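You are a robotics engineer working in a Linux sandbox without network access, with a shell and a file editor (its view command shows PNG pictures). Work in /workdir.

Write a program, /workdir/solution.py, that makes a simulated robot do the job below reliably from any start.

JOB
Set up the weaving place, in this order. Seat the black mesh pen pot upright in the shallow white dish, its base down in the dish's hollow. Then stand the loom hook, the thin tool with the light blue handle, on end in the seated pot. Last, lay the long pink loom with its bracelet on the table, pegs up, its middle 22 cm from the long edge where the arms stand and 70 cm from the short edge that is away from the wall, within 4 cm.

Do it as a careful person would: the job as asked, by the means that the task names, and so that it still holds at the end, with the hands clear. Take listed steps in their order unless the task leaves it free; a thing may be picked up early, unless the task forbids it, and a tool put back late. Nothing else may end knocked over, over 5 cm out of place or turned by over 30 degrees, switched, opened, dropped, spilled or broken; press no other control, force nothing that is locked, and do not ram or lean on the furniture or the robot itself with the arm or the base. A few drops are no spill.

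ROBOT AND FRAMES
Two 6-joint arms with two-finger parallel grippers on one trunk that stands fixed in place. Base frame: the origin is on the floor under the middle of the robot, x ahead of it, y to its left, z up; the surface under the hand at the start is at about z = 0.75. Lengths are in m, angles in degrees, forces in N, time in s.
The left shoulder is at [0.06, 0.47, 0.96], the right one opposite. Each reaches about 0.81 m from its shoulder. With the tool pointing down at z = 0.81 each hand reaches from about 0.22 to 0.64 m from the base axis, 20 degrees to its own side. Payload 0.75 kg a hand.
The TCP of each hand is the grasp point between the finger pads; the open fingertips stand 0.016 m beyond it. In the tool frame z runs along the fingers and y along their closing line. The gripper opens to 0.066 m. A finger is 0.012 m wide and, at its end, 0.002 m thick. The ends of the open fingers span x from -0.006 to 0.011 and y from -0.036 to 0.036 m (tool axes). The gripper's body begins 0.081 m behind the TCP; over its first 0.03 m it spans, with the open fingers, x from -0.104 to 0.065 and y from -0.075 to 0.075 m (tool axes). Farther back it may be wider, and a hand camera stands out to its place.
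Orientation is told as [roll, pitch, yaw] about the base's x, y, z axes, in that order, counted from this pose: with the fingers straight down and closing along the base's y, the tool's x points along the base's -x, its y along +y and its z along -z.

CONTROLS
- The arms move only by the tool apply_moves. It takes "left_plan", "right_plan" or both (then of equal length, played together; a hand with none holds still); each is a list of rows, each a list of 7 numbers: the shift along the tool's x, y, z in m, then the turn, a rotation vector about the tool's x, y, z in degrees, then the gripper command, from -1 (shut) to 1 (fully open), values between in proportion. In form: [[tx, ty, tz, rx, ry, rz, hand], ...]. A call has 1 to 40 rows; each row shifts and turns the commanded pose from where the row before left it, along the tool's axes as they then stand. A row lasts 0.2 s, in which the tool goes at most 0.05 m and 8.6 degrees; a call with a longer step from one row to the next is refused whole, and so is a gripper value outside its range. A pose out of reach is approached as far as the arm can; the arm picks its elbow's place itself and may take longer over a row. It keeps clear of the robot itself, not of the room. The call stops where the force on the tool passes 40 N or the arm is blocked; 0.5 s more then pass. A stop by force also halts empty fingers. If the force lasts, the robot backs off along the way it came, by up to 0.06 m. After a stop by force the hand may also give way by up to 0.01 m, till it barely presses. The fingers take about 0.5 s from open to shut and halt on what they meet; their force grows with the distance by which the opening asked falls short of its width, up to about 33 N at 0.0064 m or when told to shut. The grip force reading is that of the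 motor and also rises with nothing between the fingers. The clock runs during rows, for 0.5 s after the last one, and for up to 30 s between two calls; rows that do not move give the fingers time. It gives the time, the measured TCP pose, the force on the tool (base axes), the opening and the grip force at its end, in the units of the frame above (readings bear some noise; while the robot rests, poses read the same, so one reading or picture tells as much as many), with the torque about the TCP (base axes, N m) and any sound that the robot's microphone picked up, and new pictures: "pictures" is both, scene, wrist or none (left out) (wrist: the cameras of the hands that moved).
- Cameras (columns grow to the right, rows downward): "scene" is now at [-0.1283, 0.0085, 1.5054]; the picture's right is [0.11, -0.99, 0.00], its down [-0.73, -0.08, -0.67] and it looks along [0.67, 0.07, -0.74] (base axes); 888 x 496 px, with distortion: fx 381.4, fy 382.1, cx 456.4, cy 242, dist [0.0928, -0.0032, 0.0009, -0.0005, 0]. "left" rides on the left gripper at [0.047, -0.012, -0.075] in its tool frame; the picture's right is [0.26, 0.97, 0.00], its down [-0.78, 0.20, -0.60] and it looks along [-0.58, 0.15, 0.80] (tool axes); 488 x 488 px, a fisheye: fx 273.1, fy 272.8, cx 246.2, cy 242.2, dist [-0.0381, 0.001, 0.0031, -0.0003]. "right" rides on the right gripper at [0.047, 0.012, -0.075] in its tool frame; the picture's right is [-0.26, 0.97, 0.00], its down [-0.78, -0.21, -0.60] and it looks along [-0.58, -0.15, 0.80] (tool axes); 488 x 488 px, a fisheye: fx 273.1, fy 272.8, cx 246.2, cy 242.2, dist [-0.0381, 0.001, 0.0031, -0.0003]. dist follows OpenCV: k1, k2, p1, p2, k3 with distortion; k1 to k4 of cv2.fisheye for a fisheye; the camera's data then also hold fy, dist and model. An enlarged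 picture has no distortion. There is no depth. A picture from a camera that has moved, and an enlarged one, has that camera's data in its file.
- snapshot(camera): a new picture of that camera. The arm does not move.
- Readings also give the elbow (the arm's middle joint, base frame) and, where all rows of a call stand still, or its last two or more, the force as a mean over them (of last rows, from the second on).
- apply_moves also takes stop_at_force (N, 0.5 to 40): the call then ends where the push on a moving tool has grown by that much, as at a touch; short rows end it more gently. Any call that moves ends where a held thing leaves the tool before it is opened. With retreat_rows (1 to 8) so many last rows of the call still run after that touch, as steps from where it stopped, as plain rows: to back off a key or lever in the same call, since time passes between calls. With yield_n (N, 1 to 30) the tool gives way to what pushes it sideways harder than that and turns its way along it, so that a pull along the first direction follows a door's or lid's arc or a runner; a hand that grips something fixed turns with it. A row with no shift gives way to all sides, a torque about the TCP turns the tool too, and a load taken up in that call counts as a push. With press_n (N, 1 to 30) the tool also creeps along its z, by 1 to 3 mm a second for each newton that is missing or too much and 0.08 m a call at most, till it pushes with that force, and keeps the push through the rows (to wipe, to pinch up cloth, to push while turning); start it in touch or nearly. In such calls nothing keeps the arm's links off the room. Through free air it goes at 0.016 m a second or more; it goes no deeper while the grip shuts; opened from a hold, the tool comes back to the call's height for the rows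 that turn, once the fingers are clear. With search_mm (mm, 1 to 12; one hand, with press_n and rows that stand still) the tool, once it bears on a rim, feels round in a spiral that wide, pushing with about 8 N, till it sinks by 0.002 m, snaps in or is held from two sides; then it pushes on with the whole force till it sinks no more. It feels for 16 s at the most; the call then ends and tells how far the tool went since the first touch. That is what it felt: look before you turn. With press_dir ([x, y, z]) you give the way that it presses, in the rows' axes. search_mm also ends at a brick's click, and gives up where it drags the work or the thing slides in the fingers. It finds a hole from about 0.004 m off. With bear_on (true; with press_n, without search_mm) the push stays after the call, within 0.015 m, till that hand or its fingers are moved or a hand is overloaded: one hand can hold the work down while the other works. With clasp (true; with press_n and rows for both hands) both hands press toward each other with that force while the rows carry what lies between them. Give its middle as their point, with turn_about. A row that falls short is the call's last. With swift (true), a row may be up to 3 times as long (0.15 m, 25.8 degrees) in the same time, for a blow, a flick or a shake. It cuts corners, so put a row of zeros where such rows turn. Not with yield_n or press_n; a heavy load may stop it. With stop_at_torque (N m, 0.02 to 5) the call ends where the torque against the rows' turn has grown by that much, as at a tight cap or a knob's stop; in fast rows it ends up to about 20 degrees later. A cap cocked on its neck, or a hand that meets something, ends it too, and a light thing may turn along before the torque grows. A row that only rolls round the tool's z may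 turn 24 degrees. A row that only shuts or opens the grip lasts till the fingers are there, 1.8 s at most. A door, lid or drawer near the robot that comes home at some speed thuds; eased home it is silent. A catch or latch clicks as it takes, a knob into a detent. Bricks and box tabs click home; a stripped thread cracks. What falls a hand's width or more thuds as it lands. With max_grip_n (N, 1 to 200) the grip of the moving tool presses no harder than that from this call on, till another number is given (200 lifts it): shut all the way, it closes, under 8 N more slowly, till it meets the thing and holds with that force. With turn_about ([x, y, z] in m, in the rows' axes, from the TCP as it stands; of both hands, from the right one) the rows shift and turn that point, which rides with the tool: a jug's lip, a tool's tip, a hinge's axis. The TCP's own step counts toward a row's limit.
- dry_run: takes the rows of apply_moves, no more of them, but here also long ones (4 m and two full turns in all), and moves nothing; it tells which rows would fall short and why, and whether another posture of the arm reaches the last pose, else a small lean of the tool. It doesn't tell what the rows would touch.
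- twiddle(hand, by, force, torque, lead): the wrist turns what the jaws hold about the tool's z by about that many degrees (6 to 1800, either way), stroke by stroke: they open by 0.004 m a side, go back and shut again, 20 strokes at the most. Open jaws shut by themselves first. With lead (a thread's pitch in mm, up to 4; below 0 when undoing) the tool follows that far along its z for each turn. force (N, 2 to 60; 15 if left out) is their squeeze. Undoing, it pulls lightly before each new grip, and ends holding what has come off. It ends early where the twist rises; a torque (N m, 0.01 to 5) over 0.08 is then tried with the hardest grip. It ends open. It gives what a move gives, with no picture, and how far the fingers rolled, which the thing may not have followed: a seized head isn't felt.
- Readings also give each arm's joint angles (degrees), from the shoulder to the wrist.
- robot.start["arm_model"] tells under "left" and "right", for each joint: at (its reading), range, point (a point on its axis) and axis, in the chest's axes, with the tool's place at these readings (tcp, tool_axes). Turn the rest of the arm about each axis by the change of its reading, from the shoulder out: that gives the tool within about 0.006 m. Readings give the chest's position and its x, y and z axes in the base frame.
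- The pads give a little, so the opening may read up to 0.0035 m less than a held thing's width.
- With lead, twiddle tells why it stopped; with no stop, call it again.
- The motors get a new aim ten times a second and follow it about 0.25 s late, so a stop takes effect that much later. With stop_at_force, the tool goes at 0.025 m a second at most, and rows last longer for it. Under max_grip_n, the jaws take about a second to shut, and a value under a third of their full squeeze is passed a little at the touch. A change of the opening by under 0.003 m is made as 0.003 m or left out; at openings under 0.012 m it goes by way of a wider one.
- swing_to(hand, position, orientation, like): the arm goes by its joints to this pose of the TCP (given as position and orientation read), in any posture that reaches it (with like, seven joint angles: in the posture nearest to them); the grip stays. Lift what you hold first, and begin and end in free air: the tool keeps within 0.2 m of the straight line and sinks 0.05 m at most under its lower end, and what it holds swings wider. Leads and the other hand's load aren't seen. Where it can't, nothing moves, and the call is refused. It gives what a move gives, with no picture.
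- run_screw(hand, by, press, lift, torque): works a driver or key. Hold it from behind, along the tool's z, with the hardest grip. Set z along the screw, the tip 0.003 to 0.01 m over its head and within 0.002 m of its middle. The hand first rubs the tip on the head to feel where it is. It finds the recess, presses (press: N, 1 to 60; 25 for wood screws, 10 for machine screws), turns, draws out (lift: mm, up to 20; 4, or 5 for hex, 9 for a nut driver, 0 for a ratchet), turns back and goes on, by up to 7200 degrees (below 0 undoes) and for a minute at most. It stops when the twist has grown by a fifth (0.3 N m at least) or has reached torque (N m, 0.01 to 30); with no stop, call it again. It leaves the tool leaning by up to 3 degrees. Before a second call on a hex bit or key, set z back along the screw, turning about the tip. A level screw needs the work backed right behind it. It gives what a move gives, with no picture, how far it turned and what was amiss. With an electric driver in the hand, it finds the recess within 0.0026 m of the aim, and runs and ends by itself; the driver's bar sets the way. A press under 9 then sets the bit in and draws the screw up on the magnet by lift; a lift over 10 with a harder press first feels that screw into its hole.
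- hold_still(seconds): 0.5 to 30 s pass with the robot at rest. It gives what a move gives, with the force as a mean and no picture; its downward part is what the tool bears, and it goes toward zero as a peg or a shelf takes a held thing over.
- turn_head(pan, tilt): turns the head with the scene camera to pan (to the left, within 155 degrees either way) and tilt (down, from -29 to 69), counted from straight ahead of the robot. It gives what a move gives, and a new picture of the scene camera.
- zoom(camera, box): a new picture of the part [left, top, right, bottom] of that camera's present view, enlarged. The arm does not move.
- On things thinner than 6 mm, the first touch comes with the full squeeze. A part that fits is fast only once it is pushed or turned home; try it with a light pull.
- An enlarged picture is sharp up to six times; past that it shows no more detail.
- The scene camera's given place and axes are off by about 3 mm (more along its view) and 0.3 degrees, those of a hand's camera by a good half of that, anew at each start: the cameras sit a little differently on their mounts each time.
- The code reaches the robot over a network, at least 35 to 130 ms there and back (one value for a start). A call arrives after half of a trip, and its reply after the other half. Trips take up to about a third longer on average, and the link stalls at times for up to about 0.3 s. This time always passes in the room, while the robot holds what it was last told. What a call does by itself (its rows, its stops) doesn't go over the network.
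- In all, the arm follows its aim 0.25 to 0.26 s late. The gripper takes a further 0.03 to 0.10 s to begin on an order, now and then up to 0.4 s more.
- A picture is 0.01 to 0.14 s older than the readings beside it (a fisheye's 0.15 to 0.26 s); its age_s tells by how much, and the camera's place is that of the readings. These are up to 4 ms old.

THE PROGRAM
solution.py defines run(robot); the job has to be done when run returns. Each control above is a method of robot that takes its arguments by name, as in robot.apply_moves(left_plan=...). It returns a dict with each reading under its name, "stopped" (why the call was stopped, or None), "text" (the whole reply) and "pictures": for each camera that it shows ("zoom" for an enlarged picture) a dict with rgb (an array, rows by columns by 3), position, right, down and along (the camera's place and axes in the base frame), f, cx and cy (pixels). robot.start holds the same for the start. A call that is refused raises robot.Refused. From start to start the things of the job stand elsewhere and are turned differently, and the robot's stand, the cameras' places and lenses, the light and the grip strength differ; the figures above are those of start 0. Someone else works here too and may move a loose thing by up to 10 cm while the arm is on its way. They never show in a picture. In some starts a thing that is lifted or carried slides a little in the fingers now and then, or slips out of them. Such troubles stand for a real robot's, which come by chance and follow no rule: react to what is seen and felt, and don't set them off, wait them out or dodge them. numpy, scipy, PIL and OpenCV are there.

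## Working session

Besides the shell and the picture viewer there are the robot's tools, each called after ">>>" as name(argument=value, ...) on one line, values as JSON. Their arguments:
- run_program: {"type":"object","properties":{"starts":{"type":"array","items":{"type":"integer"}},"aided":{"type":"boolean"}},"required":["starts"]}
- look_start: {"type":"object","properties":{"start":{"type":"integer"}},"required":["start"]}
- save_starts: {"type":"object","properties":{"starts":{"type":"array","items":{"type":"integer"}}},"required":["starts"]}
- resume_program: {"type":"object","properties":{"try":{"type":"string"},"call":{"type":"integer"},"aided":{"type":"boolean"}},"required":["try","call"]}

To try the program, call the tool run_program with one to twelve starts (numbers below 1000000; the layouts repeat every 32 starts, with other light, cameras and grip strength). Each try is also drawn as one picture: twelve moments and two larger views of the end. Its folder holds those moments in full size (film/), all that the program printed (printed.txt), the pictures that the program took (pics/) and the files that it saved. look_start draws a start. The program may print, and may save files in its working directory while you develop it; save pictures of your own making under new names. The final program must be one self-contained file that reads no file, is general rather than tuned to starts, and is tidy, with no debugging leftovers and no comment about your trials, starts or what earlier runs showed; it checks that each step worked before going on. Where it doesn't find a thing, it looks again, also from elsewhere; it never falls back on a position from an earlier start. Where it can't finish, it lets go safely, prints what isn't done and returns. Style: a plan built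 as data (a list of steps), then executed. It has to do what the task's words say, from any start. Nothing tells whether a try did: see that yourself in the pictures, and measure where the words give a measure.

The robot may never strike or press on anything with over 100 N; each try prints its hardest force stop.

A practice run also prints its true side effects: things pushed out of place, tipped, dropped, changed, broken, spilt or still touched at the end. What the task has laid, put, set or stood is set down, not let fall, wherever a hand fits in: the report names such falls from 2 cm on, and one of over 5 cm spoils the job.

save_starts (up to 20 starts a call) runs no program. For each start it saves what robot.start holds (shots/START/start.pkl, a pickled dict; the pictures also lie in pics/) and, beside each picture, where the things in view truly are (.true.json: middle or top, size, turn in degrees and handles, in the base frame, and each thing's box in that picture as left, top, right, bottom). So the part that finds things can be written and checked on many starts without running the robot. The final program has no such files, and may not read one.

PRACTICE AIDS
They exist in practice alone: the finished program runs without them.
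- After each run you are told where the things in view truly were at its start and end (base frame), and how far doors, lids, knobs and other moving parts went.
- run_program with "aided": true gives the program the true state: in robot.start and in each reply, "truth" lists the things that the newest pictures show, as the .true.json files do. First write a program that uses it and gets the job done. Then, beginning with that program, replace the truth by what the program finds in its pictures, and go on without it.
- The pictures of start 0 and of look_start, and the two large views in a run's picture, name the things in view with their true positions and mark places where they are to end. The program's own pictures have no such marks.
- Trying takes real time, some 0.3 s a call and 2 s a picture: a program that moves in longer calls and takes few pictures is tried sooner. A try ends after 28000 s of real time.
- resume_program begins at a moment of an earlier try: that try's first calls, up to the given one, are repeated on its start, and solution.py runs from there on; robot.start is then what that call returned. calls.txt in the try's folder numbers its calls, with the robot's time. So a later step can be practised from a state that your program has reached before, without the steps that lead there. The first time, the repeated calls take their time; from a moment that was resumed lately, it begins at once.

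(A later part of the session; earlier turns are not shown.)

```bash
cd /workdir && ls && ls runs && cat build.sh && wc -l src/*.py && cat runs/011_start0/log.txt
```

```text
build.sh
dev.py
pics
runs
sheet.py
shots
solution.py
src
start0
t1.py
t10.py
t2.py
t3.py
t4.py
t5.py
t6.py
t7.py
t8.py
t9.py
v
vis.py
003_start0
004_start0
005_start0
006_start1
006_start25
006_start29
006_start4
007_start14
007_start20
007_start25
007_start27
007_start29
008_start0
009_start0
009_start2
009_start3
009_start5
010_start2
011_start0
011_start2
011_start3
011_start5
#!/bin/bash
cd /workdir
if [ "$1" = final ]; then cat $(ls src/[a-y]_*.py | LC_ALL=C sort) | grep -v '#DEV' > solution.py; else cat $(ls src/[a-y]_*.py | LC_ALL=C sort) > solution.py; fi
python -c "import ast;ast.parse(open('/workdir/solution.py').read())" && wc -l solution.py
   78 src/a_head.py
   12 src/a_zdev.py
  171 src/b_view.py
  295 src/c_find.py
  235 src/d_arm.py
  331 src/e_job.py
   47 src/z_collect.py
 1169 total
   dish fits [np.float64(0.81), np.float64(0.19), np.float64(0.15)]
   trace_pot [1.8 0.5 0.5] [0.36 0.65 0.78] [ 3.4 -0.7 -0. ] [-1.3 -0.1]
   seated? [182.231 -31.039  -0.   ] [-1.331 -0.061]
Going to seat the pen pot in the dish.
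   move 12.5 right [ 0.493 -0.099  0.99 ] [40.   0.  -1.3] err [-2.9 -1.3  0.6] [-0.   0.3  0. ] open 0.034
   move 14.7 right [ 0.569 -0.034  0.922] [40.   0.  -1.3] err [-0.9 -0.3 -0.8] [-0.4  0.1 -0.2] open 0.034
   look right True [0. 0. 0.] [0. 0. 0.]
   trace_pot [3.9] [0.62 0.76 0.74 0.62 0.79 0.39] [-1.2 -0.4  0.1] [0.1 0.2]
   move 17.7 right [ 0.57  -0.033  0.886] [38.9  0.  -5.6] err [-0.7 -0.1  0.5] [0.  0.1 0.2] open 0.034
   look right True [-2.71  -4.167  2.005] [-1.233  0.171  3.989]
   trace_pot [4.2] [0.62 0.75 0.74 0.86 0.86 0.4 ] [ 0.2 -0.  -0. ] [0.1 0.2]
   move 20.5 right [ 0.571 -0.033  0.87 ] [38.9  0.  -5.8] err [-0.1 -0.3  0.2] [-0.2  0.1 -0.1] open 0.034
   move 22.1 right [ 0.571 -0.033  0.839] [38.9  0.  -5.8] err [-0.4 -1.1 -0.5] [-0.3  0.1 -0.2] open 0.034
   move 23.6 right [ 0.571 -0.033  0.831] [38.9  0.  -5.8] err [-0.  -0.3  1.5] [-0.2  0.1 -0.1] open 0.034
   closed 0.008 32.8
   move 27.4 right [ 0.571 -0.033  0.88 ] [39.3  0.  -5.6] err [-0.9  0.2 -3.8] [-0.6  0.3  0.2] open 0.003
   look right True [-2.695 -4.778  1.932] [-1.276  0.122  4.014]
   trace_pot [2.7 2.9 0.7 1.4 2.9 0.4 2.9 2.9 0.8 1.1 2.8 1.  1.  1.2 0.9] [0.47 0.47 0.67 0.47 0.53 0.28] [18.8 16.8 -2.8] [ -8.7 -11.6]
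   TRUTH held pot est-true [ 1.7  0.1 -5.5] tilt 15 yaw -31.0 [0.785, 0.902]
   engaged 0.024 Pot(foot=array([0.035, 0.038, 0.082]), axis=array([-0.41 , -0.048, -0.911]))
Trouble: a place is out of the right arm's reach
   move 40.0 right [ 0.569 -0.028  0.841] [ 24.5   0.  -13.3] err [-0.6 -1.6 -1.3] [-0.3  0.1  0. ] open 0.003
   STOP [('stopped', 'stopped in row 3 (right hand): the force on the tool passed its limit at 40 N (the readings are from after the stop); the commanded pose is now the measured one'), ('time', 43.6), ('right_position', [0.5595, -0.0308, 0.8362]), ('right_orientation', [-5.8, -22.3, 56.0]), ('right_wrist_force', [-25.1, -23.0, -0.5]), ('right_torque', [0.17, -0.34, 0.01]), ('right_opening', 0.0267), ('right_gripper_force', 0.1), ('right_joint angles', [41.4, 60.1, 0.0, 37.1, -0.2, 59.8, -13.4]), ('right_elbow', [0.2769, -0.2781, 1.0581]), ("right joints allow a turn about the tool's z of", [180.0, -160.0])] ['stops so far: 1, the hardest at 40 N', 'stopped in row 3 (right hand): the force on the tool passed its limit at 40 N (the readings are from after the stop); the commanded pose is now the measured one']
Trouble: the right arm stopped: stopped in row 3 (right hand): the force on the tool passed its limit at 40 N (the readings are from after the stop); the commanded pose is now the measured one
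   STOP [('stopped', 'stopped in row 3 (right hand): the force on the tool passed its limit at 40 N (the readings are from after the stop); the commanded pose is now the measured one'), ('time', 45.6), ('right_position', [0.5553, -0.0348, 0.8467]), ('right_orientation', [-5.9, -22.3, 56.0]), ('right_wrist_force', [-20.4, -19.4, 1.3]), ('right_torque', [0.16, -0.08, -0.01]), ('right_opening', 0.0267), ('right_gripper_force', 0.1), ('right_joint angles', [41.4, 57.2, 0.0, 40.9, -0.3, 59.0, -13.4]), ('right_elbow', [0.2728, -0.282, 1.0731]), ("right joints allow a turn about the tool's z of", [180.0, -160.0])] ['stops so far: 2, the hardest at 40 N', 'stopped in row 3 (right hand): the force on the tool passed its limit at 40 N (the readings are from after the stop); the commanded pose is now the measured one']
Trouble: the right arm stopped: stopped in row 3 (right hand): the force on the tool passed its limit at 40 N (the readings are from after the stop); the commanded pose is now the measured one
   move 49.1 right [ 0.496 -0.093  0.99 ] [ 24.5   0.  -13.3] err [0.3 1.6 7.2] [ 0.9 -0.1  0.3] open 0.027
   dish fits [np.float64(0.81), np.float64(0.24), np.float64(0.15)]
   trace_pot [1.9 0.5 0.5] [0.39 0.68 0.79] [ 2.5  0.1 -0. ] [-1.5 -0.1]
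   seated? [177.321 -34.342   0.   ] [-1.47  -0.121]
Going to seat the pen pot in the dish.
   move 60.1 right [ 0.489 -0.101  0.99 ] [38.3  0.  -7.1] err [-0.1  2.1  1. ] [-0.1  0.1  0. ] open 0.034
   move 62.3 right [ 0.565 -0.036  0.922] [38.3  0.  -7.1] err [ 0.   0.2 -1.3] [-0.3 -0.  -0.3] open 0.034
   look right True [-2.698 -4.74   2.008] [-1.164  0.201  4.111]
   trace_pot [4.1] [0.62 0.79 0.71 0.69 0.83 0.44] [-1.4 -0.4  0.1] [0.1 0.2]
   move 65.4 right [ 0.566 -0.036  0.886] [36.9  0.  -5.8] err [ 0.8 -0.1  0.4] [ 0.1 -0.1 -0.2] open 0.034
   look right True [-2.973 -3.882  2.231] [-1.348  0.182  3.905]
   trace_pot [4.2] [0.62 0.78 0.67 0.79 0.86 0.44] [ 0.  -0.   0.1] [0.1 0.2]
   move 68.2 right [ 0.566 -0.036  0.87 ] [36.9  0.  -5.8] err [ 1.5 -0.3  0.1] [ 0.1 -0.   0.4] open 0.034
   move 69.8 right [ 0.566 -0.036  0.839] [36.9  0.  -5.8] err [-0.3 -0.1 -0.4] [-0.1  0.1  0. ] open 0.034
   move 71.3 right [ 0.566 -0.036  0.831] [36.9  0.  -5.8] err [0.2 0.5 0.5] [ 0.  0. -0.] open 0.034
   closed 0.008 32.7
   move 75.1 right [ 0.567 -0.037  0.879] [37.4  0.  -6. ] err [-1.1 -0.5 -6. ] [-0.6 -0.1  0. ] open 0.003
   look right True [-2.539 -3.995  2.505] [-1.296  0.174  3.975]
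   trace_pot [3.2 3.2 0.8 3.2 3.2 0.8 1.  3.3 1.  1.1 0.7 0.9 0.8 0.7 1. ] [0.49 0.5  0.83 0.47 0.46 0.51] [13.5 14.7  5.8] [ -5.5 -12.5]
   TRUTH held pot est-true [ 1.6  0.3 -4. ] tilt 14 yaw -28.0 [0.791, 0.907]
   engaged 0.033 Pot(foot=array([0.031, 0.041, 0.072]), axis=array([-0.405, -0.092, -0.91 ]))
   move 84.6 right [ 0.566 -0.028  0.879] [ 24.7   0.  -19.8] err [-0.1 -0.2 -2. ] [-0.1 -0.1  0. ] open 0.003
   STOP [('stopped', 'stopped in row 3 (right hand): the force on the tool passed its limit at 40 N (the readings are from after the stop); the commanded pose is now the measured one'), ('time', 85.7), ('right_position', [0.5497, -0.0216, 0.8651]), ('right_orientation', [-8.6, -22.0, 64.3]), ('right_wrist_force', [-26.2, -23.4, -3.3]), ('right_torque', [0.24, -0.21, 0.02]), ('right_opening', 0.003), ('right_gripper_force', 32.6), ('right_joint angles', [42.5, 57.6, 0.0, 36.5, -0.1, 62.4, -20.1]), ('right_elbow', [0.2701, -0.277, 1.07]), ("right joints allow a turn about the tool's z of", [190.0, -150.0])] ['stops so far: 3, the hardest at 40 N', 'stopped in row 3 (right hand): the force on the tool passed its limit at 40 N (the readings are from after the stop); the commanded pose is now the measured one']
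Trouble: the right arm stopped: stopped in row 3 (right hand): the force on the tool passed its limit at 40 N (the readings are from after the stop); the commanded pose is now the measured one
   move 87.2 right [ 0.566 -0.028  0.879] [ 24.7   0.  -19.8] err [ 4.4 -1.9  9.5] [ 0.8 -0.1  0.2] open 0.003
   move 89.0 right [ 0.566 -0.028  0.832] [ 24.7   0.  -19.8] err [ 6.2  0.9 11.1] [ 1.1 -0.1 -0.1] open 0.003
   STOP [('stopped', 'stopped in row 3 (right hand): the force on the tool passed its limit at 40 N (the readings are from after the stop); the commanded pose is now the measured one'), ('time', 92.6), ('right_position', [0.5652, -0.027, 0.844]), ('right_orientation', [-8.9, -23.4, 62.9]), ('right_wrist_force', [-26.3, -21.7, 0.5]), ('right_torque', [-0.2, 0.07, 0.0]), ('right_opening', 0.0271), ('right_gripper_force', 0.0), ('right_joint angles', [41.2, 60.0, 0.0, 36.3, 0.1, 58.7, -19.9]), ('right_elbow', [0.2781, -0.279, 1.0581]), ("right joints allow a turn about the tool's z of", [190.0, -150.0])] ['stops so far: 4, the hardest at 40 N', 'stopped in row 3 (right hand): the force on the tool passed its limit at 40 N (the readings are from after the stop); the commanded pose is now the measured one']
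Trouble: the right arm stopped: stopped in row 3 (right hand): the force on the tool passed its limit at 40 N (the readings are from after the stop); the commanded pose is now the measured one
   move 96.2 right [ 0.498 -0.091  0.99 ] [ 24.7   0.  -19.8] err [0.7 1.8 7.1] [1.  0.  0.1] open 0.027
   dish fits [np.float64(0.81), np.float64(0.19), np.float64(0.15)]
   trace_pot [2.  0.5 0.5] [0.6  0.61 0.81] [ 2.5  0.  -0. ] [-0.1 -0.1]
   seated? [181.255 -30.313  -0.   ] [-0.105 -0.081]
Going to seat the pen pot in the dish.
   move 106.9 right [ 0.494 -0.098  0.99 ] [39.3  0.  -5.7] err [-1.2 -2.7 -0.8] [-0.  -0.1 -0.4] open 0.034
   move 109.4 right [ 0.57  -0.032  0.921] [39.3  0.  -5.7] err [-1.6 -0.2  0.2] [-0.1 -0.1 -0.1] open 0.034
   look right True [-2.604 -4.561  2.098] [-1.299  0.197  4.038]
   trace_pot [4.] [0.62 0.74 0.72 0.71 0.81 0.4 ] [-0.6 -0.4  0.1] [0.1 0.2]
   move 112.5 right [ 0.57  -0.032  0.886] [38.9  0.  -5.7] err [-0.3  0.4 -0.6] [0.2 0.2 0.4] open 0.034
   look right True [-2.763 -4.355  2.379] [-1.361  0.178  3.937]
   trace_pot [4.1] [0.62 0.74 0.62 0.86 0.88 0.39] [ 0.2 -0.1 -0.1] [0.1 0.2]
   move 115.4 right [ 0.57  -0.032  0.87 ] [38.8  0.  -5.7] err [-0.3 -0.8 -1.4] [-0.4  0.2 -0.2] open 0.034
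   move 117.0 right [ 0.57  -0.032  0.839] [38.8  0.  -5.7] err [ 0.6 -1.3  1.2] [-0.1  0.3  0.1] open 0.034
   move 118.5 right [ 0.57  -0.032  0.831] [38.8  0.  -5.7] err [ 0.4 -0.3  2.3] [ 0.   0.  -0.1] open 0.034
   closed 0.009 33.0
   move 122.4 right [ 0.57  -0.033  0.88 ] [39.2  0.  -5.7] err [-0.7 -0.8 -3.7] [-0.7  0.   0.1] open 0.008
   look right True [-2.922 -5.169  2.216] [-1.269  0.097  4.025]
   trace_pot [3.2 3.2 3.2 3.2 3.2 0.6 3.2 3.2 0.9 0.9 1.3 0.6 0.9 0.9 0.9] [0.5  0.4  0.88 0.46 0.46 0.56] [0.9 2.6 3.9] [ 1.8 -5.7]
   TRUTH held pot est-true [ 2.  -0.1 -3.4] tilt 6 yaw -11.0 [0.796, 0.905]
   engaged 0.03 Pot(foot=array([0.048, 0.04 , 0.063]), axis=array([-0.583, -0.094, -0.807]))
   move 130.2 right [ 0.571 -0.023  0.88 ] [ 36.3   0.  -14.9] err [-0.8 -1.2 -2.2] [-0.5  0.1 -0. ] open 0.008
   move 133.7 right [0.394 0.015 0.88 ] [ 36.3   0.  -14.9] err [-0.6 -1.4 -4.9] [-0.4  0.3  0.4] open 0.008
   look right True [-2.812 -5.167  2.159] [-1.21   0.192  4.1  ]
   trace_pot [2.8 2.8 2.8 2.8 2.8 2.8 2.8 2.8 2.8 2.8 2.8 1.6 0.8 1.5 0.9] [0.42 0.4  0.57 0.44 0.38 0.62] [-0.4 -0.5  0.1] [-0.2  0.1]
   TRUTH held pot est-true [ 2.4  1.2 -0.1] tilt 0 yaw 11.0 [0.793, 0.892]
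   engaged 0.03 Pot(foot=array([0.049, 0.04 , 0.062]), axis=array([-0.576, -0.09 , -0.812]))
   dish fits [np.float64(0.58)]
   dish [ 0.109 -0.195  0.   ]
   move 141.3 right [0.395 0.015 0.862] [ 35.8   0.  -14.6] err [-0.3 -0.9 -1.8] [-0.4  0.  -0.2] open 0.008
   look right True [-2.814 -4.913  3.717] [-0.926  0.201  4.371]
   trace_pot [2.6 2.6 2.7 2.6 2.6 2.7 2.6 2.6 2.7 2.6 2.7 1.2 1.  0.9 1. ] [0.42 0.4  0.43 0.46 0.42 0.57] [ 0.1  0.4 -0.1] [0.3 0.3]
   TRUTH held pot est-true [0.1 0.3 1.8] tilt 0 yaw 11.0 [0.777, 0.876]
   engaged 0.03 Pot(foot=array([0.049, 0.04 , 0.063]), axis=array([-0.575, -0.092, -0.813]))
   move 148.7 right [0.394 0.015 0.855] [ 35.9   0.  -14.8] err [ 0.4 -0.7 -1.6] [-0.1 -0.1  0.1] open 0.008
   move 150.1 right [0.394 0.015 0.847] [ 35.9   0.  -14.8] err [-1.1  1.1  3.4] [ 0.1  0.  -0.2] open 0.008
   TRUTH pot down est-true [1.3 1.9 1.3] tilt 0 yaw 11.0 [0.765, 0.864]
   move 153.9 right [0.393 0.016 0.904] [ 35.9   0.  -14.8] err [-0.5 -0.2 -1.6] [-0.1  0.2  0.1] open 0.032
   move 156.6 right [0.393 0.016 0.99 ] [ 35.9   0.  -14.8] err [-0.9 -0.9 -0.5] [-0.4  0.1 -0.1] open 0.032
   dish fits [np.float64(0.76), np.float64(0.19), np.float64(0.15)]
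   trace_pot [1.3 0.5 0.6] [0.62 0.22 0.43] [1.6 1.9 0. ] [-2.9 -2.4]
   trace_pot [2.  0.4 0.5] [0.42 0.76 0.86] [4.1 3.1 0. ] [-3.1 -2.5]
   seated? [ 1.067  2.136 15.   ] [-3.078 -2.473]
   standing cover 0.0 [ 0.006 -0.     0.004] [ 0.208 -0.042  0.977]
Not done: stand the loom hook in the pot.
Not done: lay the loom in its place.
```

```bash
cd /workdir && cat src/a_head.py src/a_zdev.py src/b_view.py
```

```text
"""Set up the weaving place: pen pot into the dish, hook into the pot, loom to its place.

The head camera maps the table top. A hand camera's picture is matched to the wood grain of that
map, which tells where the hand truly is, so the things and the hands are measured in one frame.
"""
from collections import namedtuple

import cv2
import numpy as np
from scipy.optimize import least_squares
from scipy.spatial.transform import Rotation
from scipy.stats import theilslopes

# Lengths in m, angles in degrees.
TABLE_Z, TRAVEL_Z = 0.75, 0.99
POT_RADIUS, POT_HEIGHT, POT_WALL = 0.040, 0.098, 0.003
DISH_RADIUS, DISH_HEIGHT, SEAT_HEIGHT = 0.055, 0.024, 0.015
HOOK_LENGTH, HANDLE_LENGTH, HANDLE_WIDTH = 0.143, 0.086, 0.012
LOOM_LENGTH, LOOM_WIDTH, LOOM_HEIGHT = 0.312, 0.046, 0.030
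FROM_LONG_EDGE, FROM_SHORT_EDGE, LOOM_TOLERANCE = 0.22, 0.70, 0.04
FINGERTIP, FULL_OPENING = 0.018, 0.066
WORK_AREA = (0.20, 0.86, -0.66, 0.44)
UP = np.array([0.0, 0.0, 1.0])


class Trouble(Exception):
    """An attempt at a step did not work out."""


def turn(axes, *angles):
    return Rotation.from_euler(axes, angles if len(axes) > 1 else angles[0], degrees=True).as_matrix()


def heading(vector):
    return float(np.degrees(np.arctan2(vector[1], vector[0])))


def toward(angle):
    return np.array([np.cos(np.radians(angle)), np.sin(np.radians(angle)), 0.0])


def wrap(angle, period=360.0):
    return (angle + period / 2) % period - period / 2


def at_height(point, z):
    return np.array([point[0], point[1], z])


def apart(a, b):
    """Distance between two points as seen from above."""
    return float(np.hypot(a[0] - b[0], a[1] - b[1]))


def unit(vector):
    return vector / np.linalg.norm(vector, axis=-1, keepdims=True)


def around(point, reach):
    return point[0] - reach, point[0] + reach, point[1] - reach, point[1] + reach


def grid(area, step, z):
    """Points of a level plane; rows run along x and columns along y."""
    lines = [low + step * np.arange(int((high - low) / step + 0.25)) for low, high in (area[:2], area[2:])]
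    x, y = np.meshgrid(*lines, indexing="ij")
    return np.stack([x, y, np.full_like(x, z)], -1)


def plane(origin, first, firsts, second, seconds):
    """Points at given distances from an origin along two directions (rows, columns)."""
    return origin + np.asarray(firsts)[:, None, None] * first + np.asarray(seconds)[:, None] * second


def blur(image, sigma):
    return cv2.GaussianBlur(image, (0, 0), sigma)


import pickle,builtins#DEV
np.set_printoptions(suppress=True,precision=3,linewidth=200)#DEV
LEADS=[];CASES=[]#DEV
def LOG(*a):#DEV
    with open('log.txt','a') as f: builtins.print(*[np.round(x,3) if isinstance(x,(np.ndarray,float,np.floating)) else x for x in a],file=f)#DEV
def print(*a):#DEV
    LOG(*a)#DEV
    if not str(a[0]).startswith('Going'): builtins.print(*a)#DEV
def TRUTH(arm,tag,est,name=None):#DEV
    if 'truth' not in arm.robot.start or name is None or est is None: return#DEV
    T={t['name']:t for t in arm.robot.snapshot(camera='scene')['truth']}#DEV
    if name in T: LOG('   TRUTH',tag,'est-true',(1000*(est-np.array(T[name]['centre']))).round(1),'tilt',T[name]['tilt'],'yaw',T[name]['yaw'],T[name]['foot_top_z'])#DEV
# ---------------------------------------------------------------- pictures

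class View:
    """One picture with its camera."""

    def __init__(self, picture):
        self.rgb = np.ascontiguousarray(picture["rgb"], dtype=np.uint8)
        self.position = np.array(picture["position"], float)
        axes = np.array([picture["right"], picture["down"], picture["along"]], float).T
        self.axes = Rotation.from_matrix(axes).as_matrix()
        self.focal = np.array([picture["f"], picture.get("fy", picture["f"])])
        self.middle = np.array([picture["cx"], picture["cy"]])
        self.fisheye = picture.get("model") == "fisheye"
        self.dist = np.array(picture.get("dist", np.zeros(5)), float)

    def project(self, points):
        q, k = (np.asarray(points, float) - self.position) @ self.axes, self.dist
        if self.fisheye:
            r = np.hypot(q[..., 0], q[..., 1]) + 1e-12
            t = np.minimum(np.arctan2(r, q[..., 2]), 1.5)
            s = t * t
            n = q[..., :2] * (t * (1 + s * (k[0] + s * (k[1] + s * (k[2] + s * k[3])))) / r)[..., None]
        else:
            n = q[..., :2] / np.maximum(q[..., 2:], 1e-3)
            if k.any():
                x, y = n[..., 0], n[..., 1]
                s = np.minimum(x * x + y * y, 6)
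                gain = 1 + s * (k[0] + s * (k[1] + s * k[4]))
                n = np.stack([x * gain + 2 * k[2] * x * y + k[3] * (s + 2 * x * x),
                              y * gain + 2 * k[3] * x * y + k[2] * (s + 2 * y * y)], -1)
        return n * self.focal + self.middle

    def colours(self, points):
        """The colours seen at a 2-D array of points, and which of the points are in the picture."""
        pixels = self.project(points).astype(np.float32)
        seen = ((pixels >= 1) & (pixels <= np.array(self.rgb.shape[1::-1]) - 2)).all(-1)
        if self.fisheye:
            seen &= (((pixels - self.middle) / self.focal) ** 2).sum(-1) < 1.0
        return cv2.remap(self.rgb, pixels, None, cv2.INTER_LINEAR) * seen[..., None], seen


class Mosaic:
    """Pictures taken from one place; each point is read from the sharpest one that shows it."""

    def __init__(self, views):
        self.views = sorted(views, key=lambda view: view.focal[0])
        self.position = views[0].position

    def colours(self, points):
        rgb, seen = self.views[0].colours(points)
        for view in self.views[1:]:
            more, inside = view.colours(points)
            rgb[inside] = more[inside]
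            seen |= inside
        return rgb, seen


def hsv(rgb):
    return cv2.split(cv2.cvtColor(rgb, cv2.COLOR_RGB2HSV))


def is_wood(rgb):
    hue, saturation, value = hsv(blur(rgb, 1))
    return (hue >= 8) & (hue <= 21) & (saturation > 150) & (value > 35)


def wood_grain(rgb, mask):
    """The fine pattern of the wood, free of shadows and brightness."""
    weight = mask.astype(np.float32)

    def mean(image, sigma):
        return blur(image * weight, sigma) / (blur(weight, sigma) + 1e-4)

    level = np.log(rgb[..., :2].astype(np.float32).sum(-1) + 20)
    fine = mean(level, 0.8) - mean(level, 4)
    return fine / np.sqrt(mean(fine * fine, 10) + 1e-5) * weight


def shrink(mask, size):
    return cv2.erode(mask.astype(np.uint8), np.ones((size, size), np.uint8))


class TableMap:
    """The wood grain of the table as seen from above, to which hand cameras are matched."""

    STEP = 0.001
    ROUNDS = ((24, 45, 4.0), (20, 8, 2.0), (16, 4, 1.2))  # half patch, search, tolerance (map steps)

    def __init__(self, mosaic):
        self.points = grid(WORK_AREA, self.STEP, TABLE_Z)
        rgb, _ = mosaic.colours(self.points)
        self.grain = wood_grain(rgb, shrink(is_wood(rgb), 3))

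    def register(self, view, axis):
        """Correct the view's camera pose; False, and no change, if the grain does not match.

        The pose may be far off about the given axis, so several turns about it are tried.
        """
        position, axes = view.position, view.axes
        for angle in (0, 6, -6, 12, -12):
            view.position, view.axes = position, Rotation.from_rotvec(np.radians(angle) * axis).as_matrix() @ axes
            for half, search, tolerance in self.ROUNDS:
                seen, mapped = self._match(view, half, search)
                agreeing = self._fit(view, seen, mapped, tolerance) if len(seen) >= 6 else 0
                if agreeing < 6:
                    break
            turned = np.degrees(Rotation.from_matrix(view.axes @ axes.T).magnitude())
            near = turned < 18 and np.linalg.norm(view.position - position) < 0.04
            if near and agreeing >= max(20, 0.6 * len(seen)):
                return True
        view.position, view.axes = position, axes
        return False

    def _match(self, view, half, search):
        """Where patches of the view seem to lie on the table, and where the map has them."""
        centre = (view.position[:2] + 0.05 * view.axes[:2, 2] - self.points[0, 0, :2]) / self.STEP
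        low = np.maximum(centre.astype(int) - 260, 0)
        points = self.points[low[0]:low[0] + 520, low[1]:low[1] + 520]
        if min(points.shape[:2]) < 4 * half:
            return [], []
        rgb, _ = view.colours(points)
        usable = shrink(is_wood(rgb) & (unit(view.position - points)[..., 2] > 0.42), 5)
        grain = wood_grain(rgb, usable)
        padded = np.pad(self.grain, search)
        size, seen, mapped = 2 * half, [], []
        for i in range(0, grain.shape[0] - size, half):
            for j in range(0, grain.shape[1] - size, half):
                if usable[i:i + size, j:j + size].mean() < 0.6:
                    continue
                patch = grain[i:i + size, j:j + size]
                window = padded[low[0] + i:, low[1] + j:][:size + 2 * search, :size + 2 * search]
                score = cv2.matchTemplate(window, patch, cv2.TM_CCORR) / ((patch * patch).sum() + 1e-6)
                if score.max() > 0.2:
                    seen.append(points[i + half, j + half])
                    mapped.append(seen[-1] + self.STEP * np.append(peak(score) - search, 0))
        return np.array(seen), np.array(mapped)

    def _fit(self, view, seen, mapped, tolerance):
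        """Move the camera so that the patches land on their matches; how many then agree."""
        rays = seen - view.position

        def misfit(change):
            place, way = view.position + change[:3], Rotation.from_rotvec(change[3:]).apply(rays)
            return (place + way * ((TABLE_Z - place[2]) / way[:, 2:]) - mapped)[:, :2] / self.STEP

        start = misfit(np.zeros(6))
        slope = np.stack([(misfit(1e-4 * axis) - start) / 1e-4 for axis in np.eye(6)], -1)
        prior = np.diag([100.0] * 3 + [10.0] * 3)
        random, guesses = np.random.default_rng(0), []
        for _ in range(200):
            few = random.choice(len(seen), 3, replace=False)
            a = slope[few].reshape(-1, 6)
            guesses.append(-np.linalg.solve(a.T @ a + prior @ prior, a.T @ start[few].ravel()))
        guess = min(guesses, key=lambda g: np.minimum(((start + slope @ g) ** 2).sum(1), tolerance ** 2).sum())
        change = least_squares(lambda c: np.r_[misfit(c).ravel(), 0.3 * prior @ c], guess, loss="cauchy",
                               f_scale=tolerance / 2, x_scale=[0.001] * 3 + [0.005] * 3).x
        agreeing = int((np.linalg.norm(misfit(change), axis=1) < tolerance).sum())
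        view.position = view.position + change[:3]
        view.axes = Rotation.from_rotvec(change[3:]).as_matrix() @ view.axes
        return agreeing


def peak(score):
    """Row and column of the highest score, to a fraction of a step."""
    i, j = np.unravel_index(score.argmax(), score.shape)
    if not (0 < i < score.shape[0] - 1 and 0 < j < score.shape[1] - 1):
        return np.array([i, j], float)
    lines = score[i - 1:i + 2, j], score[i, j - 1:j + 2]
    return np.array([i, j]) + [0.5 * (a - c) / (a - 2 * b + c - 1e-9) for a, b, c in lines]
```

```bash
cd /workdir && cat src/c_find.py
```

```text
# ---------------------------------------------------------------- finding things

Pot = namedtuple("Pot", "foot axis")  # the middle of its underside, and the way to its rim
Bar = namedtuple("Bar", "point way")  # hook: butt and way to the tip; loom: middle and long way
Band = namedtuple("Band", "radius height half side")  # a circular edge: side +1 outer, -1 inner

POT_BANDS = (Band(0.0405, 0.0940, 0.0030, 1), Band(0.0384, 0.0940, 0.0032, -1), Band(0.0405, 0.0052, 0.0047, 1))
DISH_BANDS = (Band(DISH_RADIUS, DISH_HEIGHT - 0.001, 0.0007, 1),)

# How firmly a fit keeps a round thing's x, y, z and its two leans at their first values.
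ON_TABLE = np.array([0, 0, 1e5, 1e4, 1e4])
KNOWN_HEIGHT = np.array([0, 0, 1e5, 10, 10])
FREE = np.array([0, 0, 300, 10, 10])


def ramp(value, zero, one):
    return np.clip((value.astype(np.float32) - zero) / (one - zero), 0, 1)


def wood_level(view):
    """How bright the table is in a picture; other brightnesses are judged against it."""
    rgb = (view.views[-1] if isinstance(view, Mosaic) else view).rgb[::3, ::3]
    wood = is_wood(np.ascontiguousarray(rgb))
    return float(np.median(rgb[..., 0][wood])) if wood.sum() > 50 else 170.0


def blackness(rgb, level):
    red, blue = rgb[..., 0].astype(np.float32), rgb[..., 2]
    return ramp((red + 0.7 * np.maximum(red - blue, 0)) / level, 0.95, 0.5)


def whiteness(rgb, level):
    _, saturation, value = hsv(rgb)
    green_lack = (rgb[..., 2].astype(np.float32) - rgb[..., 1]) / np.maximum(value, 1)
    return ramp(saturation, 130, 50) * ramp(value / level, 0.3, 0.6) * ramp(green_lack, 0.16, 0.08)


def is_handle(rgb):
    hue, saturation, value = hsv(rgb)
    return (hue >= 78) & (hue <= 102) & (saturation > 60) & (value > 35)


def is_loom(rgb):
    green, blue = rgb[..., 1].astype(np.float32), rgb[..., 2].astype(np.float32)
    return (blue > 1.1 * green + 3) & (blue > 0.5 * rgb[..., 0]) & (hsv(rgb)[1] > 35)


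def ring_means(view, area, z, quality, rings, step=0.002):
    """For each place in the area, the mean quality in rings around it, at the height z."""
    pad = int(max(outer for _, outer in rings) / step) + 1
    points = grid(np.add(area, np.array([-1, 1, -1, 1]) * pad * step), step, z)
    rgb, seen = view.colours(points)
    seen = seen.astype(np.float32)
    value = quality(rgb, wood_level(view)) * seen
    radius, means = step * np.hypot(*np.mgrid[-pad:pad + 1, -pad:pad + 1]), []
    for inner, outer in rings:
        kernel = ramp(np.abs(radius - (inner + outer) / 2), (outer - inner + step) / 2, (outer - inner - step) / 2)
        kernel /= kernel.sum()
        mean = cv2.filter2D(value, -1, kernel) / np.maximum(cv2.filter2D(seen, -1, kernel), 0.5)
        means.append(mean[pad:-pad, pad:-pad])
    return points[pad:-pad, pad:-pad], means


def best_places(points, score, count):
    score = score.copy()
    for _ in range(count):
        place = points.reshape(-1, 3)[score.argmax()]
        yield place, score.max()
        score[np.linalg.norm(points - place, axis=-1) < 0.025] = -np.inf


def fit_round(views, bands, quality, foot, axis, stiffness, reaches=(0.006, 0.003, 0.0015)):
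    """Fit a round thing's circular edges to pictures.

    The stiffness holds the foot's x, y, z and the axis to their first values. Gives the foot, the
    axis and, for each picture and band, the part of the edge that was found.
    """
    angles = np.radians(np.arange(0, 360, 5.0))[:, None]
    east = unit(np.cross([0.1, 1, 0], axis))
    north, levels = np.cross(axis, east), [wood_level(view) for view in views]

    def edge(change, band, eye):
        tip = Rotation.from_rotvec(change[3] * east + change[4] * north)
        up, out = tip.apply(axis), tip.apply(np.cos(angles) * east + np.sin(angles) * north)
        points, tangent = foot + change[:3] + band.height * up + band.radius * out, np.cross(up, out)
        normal = unit(np.cross(tangent, points - eye))
        normal *= band.side * np.sign((normal * out).sum(1, keepdims=True))
        return points + band.half * np.sign(normal @ up)[:, None] * up, normal, tangent

    change, step, half = np.zeros(5), 0.00025, 6
    for reach in reaches:
        offsets, found = np.arange(-reach - half * step, reach + (half + 0.5) * step, step), []
        for view, level in zip(views, levels):
            for band in bands:
                points, normal, tangent = edge(change, band, view.position)
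                line = points[:, None] + offsets[:, None] * normal[:, None]
                samples = [view.colours(line + along * tangent[:, None]) for along in (-0.0012, 0, 0.0012)]
                profile = np.mean([quality(rgb, level) for rgb, _ in samples], axis=0)
                fall = cv2.filter2D(profile, -1, -np.sin(np.linspace(-np.pi, np.pi, 2 * half + 1))[None] / 3.73)
                fall = fall[:, half:-half]
                strong = (fall.max(1) > 0.2) & samples[1][1].all(1)
                found.append((band, view.position, line[np.arange(len(line)), half + fall.argmax(1)], normal, strong))

        def gaps(c):
            return [1000 * ((edge(c, band, eye)[0] - spots) * normal).sum(1)[strong]
                    for band, eye, spots, normal, strong in found]

        change = least_squares(lambda c: np.concatenate(gaps(c) + [c * stiffness]), change, loss="cauchy",
                               f_scale=200 * reach, x_scale=[0.001] * 3 + [0.01] * 2, max_nfev=25).x
    parts = np.reshape([(np.abs(gap) < 0.8).sum() / len(angles) for gap in gaps(change)], (len(views), -1))
    return foot + change[:3], Rotation.from_rotvec(change[3] * east + change[4] * north).apply(axis), parts


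def find_dish(view, area=WORK_AREA):
    """The middle of the dish's underside."""
    points, (rim, beyond) = ring_means(view, area, TABLE_Z + DISH_HEIGHT, whiteness, ((0.046, 0.053), (0.058, 0.064)))
    fits = [fit_round([view], DISH_BANDS, whiteness, at_height(place, TABLE_Z), UP, ON_TABLE)
            for place, score in best_places(points, rim - beyond, 3) if score > 0.25]
    LOG('   dish fits',[f[2].max().round(2) for f in fits])#DEV
    fits = [fit for fit in fits if fit[2].max() > 0.35]
    return max(fits, key=lambda fit: fit[2].max())[0] if fits else None


def trace_pot(views, guesses, stiffness):
    """The pot near one of some poses: the fit that explains most of its edges."""
    fits = [fit_round(views, POT_BANDS, blackness, *guess, stiffness, (0.008, 0.005, 0.003, 0.0015))
            for guess in guesses]
    foot, axis, parts = max(fits, key=lambda fit: fit[2].sum())
    LOG('   trace_pot',np.array([f[2].sum() for f in fits]).round(1),parts.ravel().round(2),(1000*(foot-guesses[0].foot)).round(1),np.degrees(axis[:2]).round(1))#DEV
    outer, inner, base = parts.max(0)
    return Pot(foot, axis) if outer + inner > 0.7 and base > 0.15 and axis[2] > 0.9 else None


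def find_pot(view, area=WORK_AREA, floor=TABLE_Z):
    """The pot, if it stands about upright at this height."""
    points, (inside, rim, outside) = ring_means(view, area, floor + POT_HEIGHT - 0.003, blackness,
                                                ((0.028, 0.033), (0.037, 0.040), (0.044, 0.049)))
    _, (base, beyond) = ring_means(view, area, floor + 0.004, blackness, ((0.030, 0.038), (0.044, 0.052)))
    score = rim - (inside + outside) / 2 + 0.5 * cv2.dilate(base - beyond, np.ones((9, 9), np.uint8))
    guesses = [Pot(at_height(place, floor), UP) for place, _ in best_places(points, score, 3)]
    return trace_pot([view], guesses, KNOWN_HEIGHT)


def long_axis(points):
    """Middle, way, length and width of a set of points that fills a strip."""
    middle = points.mean(0)
    _, spread, ways = np.linalg.svd(points - middle, full_matrices=False)
    low, high = np.percentile((points - middle) @ ways[0], [0.5, 99.5])
    return middle + ways[0] * (low + high) / 2, ways[0], (high - low) / 0.99, spread[1] * np.sqrt(12 / len(points))


def handles(view, points):
    """The light blue strips that a picture shows on a plane of points, longest first."""
    mask = cv2.morphologyEx(is_handle(view.colours(points)[0]).astype(np.uint8), cv2.MORPH_OPEN, np.ones((4, 4)))
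    count, labels, stats, _ = cv2.connectedComponentsWithStats(cv2.morphologyEx(mask, cv2.MORPH_CLOSE, np.ones((4, 4))))
    strips = [long_axis(points[labels == k]) for k in range(1, count) if stats[k, cv2.CC_STAT_AREA] > 200]
    return sorted((strip for strip in strips if 0.007 < strip[3] < 0.02), key=lambda strip: -strip[2])


def find_hook(view):
    """The hook lying on the table. Its tip is at the end that the shaft and the dark grip are nearer to."""
    for middle, way, length, _ in handles(view, grid(WORK_AREA, 0.001, TABLE_Z + HANDLE_WIDTH / 2)):
        if not 0.9 < length / HANDLE_LENGTH < 1.25:
            continue

        def tipward(way):
            side = np.cross(UP, way)
            shaft = view.colours(plane(middle, side, np.linspace(-0.006, 0.006, 25), way, np.linspace(0.05, 0.085, 40)))
            grip = view.colours(plane(middle, side, np.linspace(-0.004, 0.004, 9), way, np.linspace(0.008, 0.02, 20)))
            across = np.median(hsv(shaft[0])[1], axis=1)
            paler = min(across[:4].mean(), across[-4:].mean()) - across[7:-7].min()
            return np.clip(paler / 80, 0, 1) - 4 * np.log(hsv(grip[0])[2].mean() + 1)

        LOG('   hook votes',tipward(way),tipward(-way),length)#DEV
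        way = max(way, -way, key=tipward)
        return Bar(middle - way * HANDLE_LENGTH / 2, way)
    return None


def trace_hook(view, hook):
    """The lying hook near a given pose; only the butt end of its handle has to be in view."""
    for middle, way, length, _ in handles(view, grid(around(hook.point, 0.12), 0.001, hook.point[2])):
        way = way * np.sign(way @ hook.way)
        butt = middle - way * length / 2
        if length > 0.035 and way @ hook.way > 0.96 and apart(butt, hook.point) < 0.012:
            return Bar(butt, way)
    return None


def trace_held_hook(view, hook):
    """The hook in the hand, hanging about tip down. Its distance from the camera is taken as given."""
    ray = unit(hook.point - view.position)
    across = unit(np.cross(ray, hook.way))
    points = plane(hook.point, np.cross(across, ray), np.arange(-0.05, 0.12, 0.0005),
                   across, np.arange(-0.07, 0.07, 0.0005))
    mask = cv2.morphologyEx(is_handle(view.colours(points)[0]).astype(np.uint8), cv2.MORPH_OPEN, np.ones((12, 12)))
    if mask.sum() < 1000:
        return None
    middle, way, length, _ = long_axis(points[mask > 0])
    way = way * np.sign(way @ hook.way)
    # The shorter the handle looks, the more it points away from the camera.
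    slants = np.radians(np.arange(10, 80))
    lengths = HANDLE_LENGTH * np.sin(slants) * (1 - 0.1 * np.cos(slants)) + HANDLE_WIDTH * np.cos(slants) * 0.9
    slant = np.interp(length, lengths, slants)
    return Bar(middle - way * (length - HANDLE_WIDTH * np.cos(slant)) / 2, np.sin(slant) * way + np.cos(slant) * ray)


def find_standing_hook(view, pot):
    """The hook standing in the pot: of all ways it can lean on the rim, the one that fits its handle."""
    feet = np.array([pot.foot + 0.004 * pot.axis + reach * toward(angle)
                     for reach in (0.006, 0.015, 0.024, 0.033) for angle in range(0, 360, 15)])
    rests = np.array([pot.foot + POT_HEIGHT * pot.axis + 0.031 * toward(angle) for angle in range(0, 360, 5)])
    ways = unit(rests[:, None] - feet).reshape(-1, 3)
    feet = np.tile(feet, (len(rests), 1))
    points = feet[:, None] + np.linspace(HOOK_LENGTH - HANDLE_LENGTH, HOOK_LENGTH, 20)[:, None] * ways[:, None]
    cover = is_handle(view.colours(points)[0]).mean(1)
    best = cover.argmax()
    LOG('   standing cover',cover[best],feet[best]-pot.foot,ways[best])#DEV
    return Bar(points[best, -1], -ways[best]) if cover[best] > 0.6 else None


def trace_loom(view, loom):
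    """The loom near a given pose, by the middle line of its outline against the wood."""
    along, across, side = np.arange(-200, 201) / 1000, np.arange(-45, 46) / 1000, np.cross(UP, loom.way)
    rgb, _ = view.colours(plane(at_height(loom.point, TABLE_Z + 0.013), loom.way, along, side, across))
    solid = cv2.morphologyEx((~is_wood(rgb)).astype(np.uint8), cv2.MORPH_CLOSE, np.ones((25, 3)))
    width, pink, within = solid.sum(1), is_loom(rgb).sum(1) > 20, np.abs(along) < LOOM_LENGTH / 2 - 0.012
    clean = within & pink & (width > 40) & (width < 68) & ~solid[:, [0, -1]].any(1)
    LOG('   trace_loom',clean.sum(),(within & (width < 20)).sum(),(pink & (np.abs(along) > 0.19)).sum())#DEV
    if clean.sum() < 60 or (within & (width < 20)).sum() > 5:
        return None
    slope, offset = theilslopes((solid @ across)[clean] / width[clean], along[clean], method="joint")[:2]
    return Bar(loom.point + offset * side, unit(loom.way + slope * side))


def find_loom(view):
    """The loom lying on the table."""
    step = 0.003
    points = grid(WORK_AREA, step, TABLE_Z + 0.013)
    mask = cv2.morphologyEx(is_loom(view.colours(points)[0]).astype(np.uint8), cv2.MORPH_CLOSE, np.ones((4, 4)))
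    mask, reach = blur(mask.astype(np.float32), 1.5), int(LOOM_LENGTH / 2 / step) + 2
    offsets, guesses = step * np.moveaxis(np.mgrid[-reach:reach + 1, -reach:reach + 1], 0, -1), []
    for angle in range(0, 180, 3):
        along, across = np.abs(offsets @ toward(angle)[:2]), np.abs(offsets @ toward(angle + 90)[:2])
        kernel = ((along < LOOM_LENGTH / 2) & (across < LOOM_WIDTH / 2)).astype(np.float32)
        cover = cv2.filter2D(mask, -1, kernel / kernel.sum(), borderType=cv2.BORDER_CONSTANT)
        guesses.append((cover.max(), angle, cover.argmax()))
    cover, angle, index = max(guesses)
    if cover < 0.7:
        return None
    loom = Bar(at_height(points.reshape(-1, 3)[index], TABLE_Z), toward(angle))
    return trace_loom(view, loom) or loom


def table_edge(view, start, inward, along):
    """A point on a straight edge of the table and its inward normal, searched from outside."""
    depth, spots = np.arange(0, 0.45, 0.001), []
    lines = start + along[:, None, None] * np.cross(UP, inward) + depth[:, None] * inward
    rgb, _ = view.colours(lines)
    rgb = cv2.blur(rgb, (1, 3))
    top = is_wood(rgb) * ramp(rgb[..., 0] / wood_level(view), 0.25, 0.55)
    rise = cv2.filter2D(top, -1, np.r_[-np.ones(8), 0, np.ones(8)][None] / 8)
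    crest = (rise > 0.5) & (rise == cv2.dilate(rise, np.ones((1, 15), np.uint8)))
    spots = lines[crest]
    if len(spots) < len(along) / 3:
        return None
    # The edge is the outermost long straight line along which the wood begins.
    found = []
    for angle in np.arange(-12, 12.1, 0.5):
        normal = turn("Z", angle) @ inward
        level = np.sort(spots @ normal)
        votes = np.searchsorted(level, level + 0.003) - np.searchsorted(level, level - 0.003)
        found.append((votes.max(), angle, level[votes.argmax()]))
    votes, angle, level = max(found)
    if votes < len(along) / 3:
        return None
    middle, way, _, _ = long_axis(spots[np.abs(spots @ (turn("Z", angle) @ inward) - level) < 0.004])
    normal = np.cross(UP, way)
    return middle, normal * np.sign(normal @ inward)


def find_loom_place(view):
    """Where the loom's middle belongs. The wall is at the robot's right."""
    long_edge = table_edge(view, np.array([0.18, 0, TABLE_Z]), toward(0), np.arange(-0.5, 0.55, 0.004))
    if long_edge is None:
        return None
    corner_side = np.array([long_edge[0][0], 0.9, TABLE_Z])
    short_edge = table_edge(view, corner_side, toward(-90), np.arange(0.03, 0.55, 0.004))
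    if short_edge is None:
        return None
    normals = np.array([long_edge[1][:2], short_edge[1][:2]])
    levels = [long_edge[0] @ long_edge[1] + FROM_LONG_EDGE, short_edge[0] @ short_edge[1] + FROM_SHORT_EDGE]
    return at_height(np.linalg.solve(normals, levels), TABLE_Z)
```

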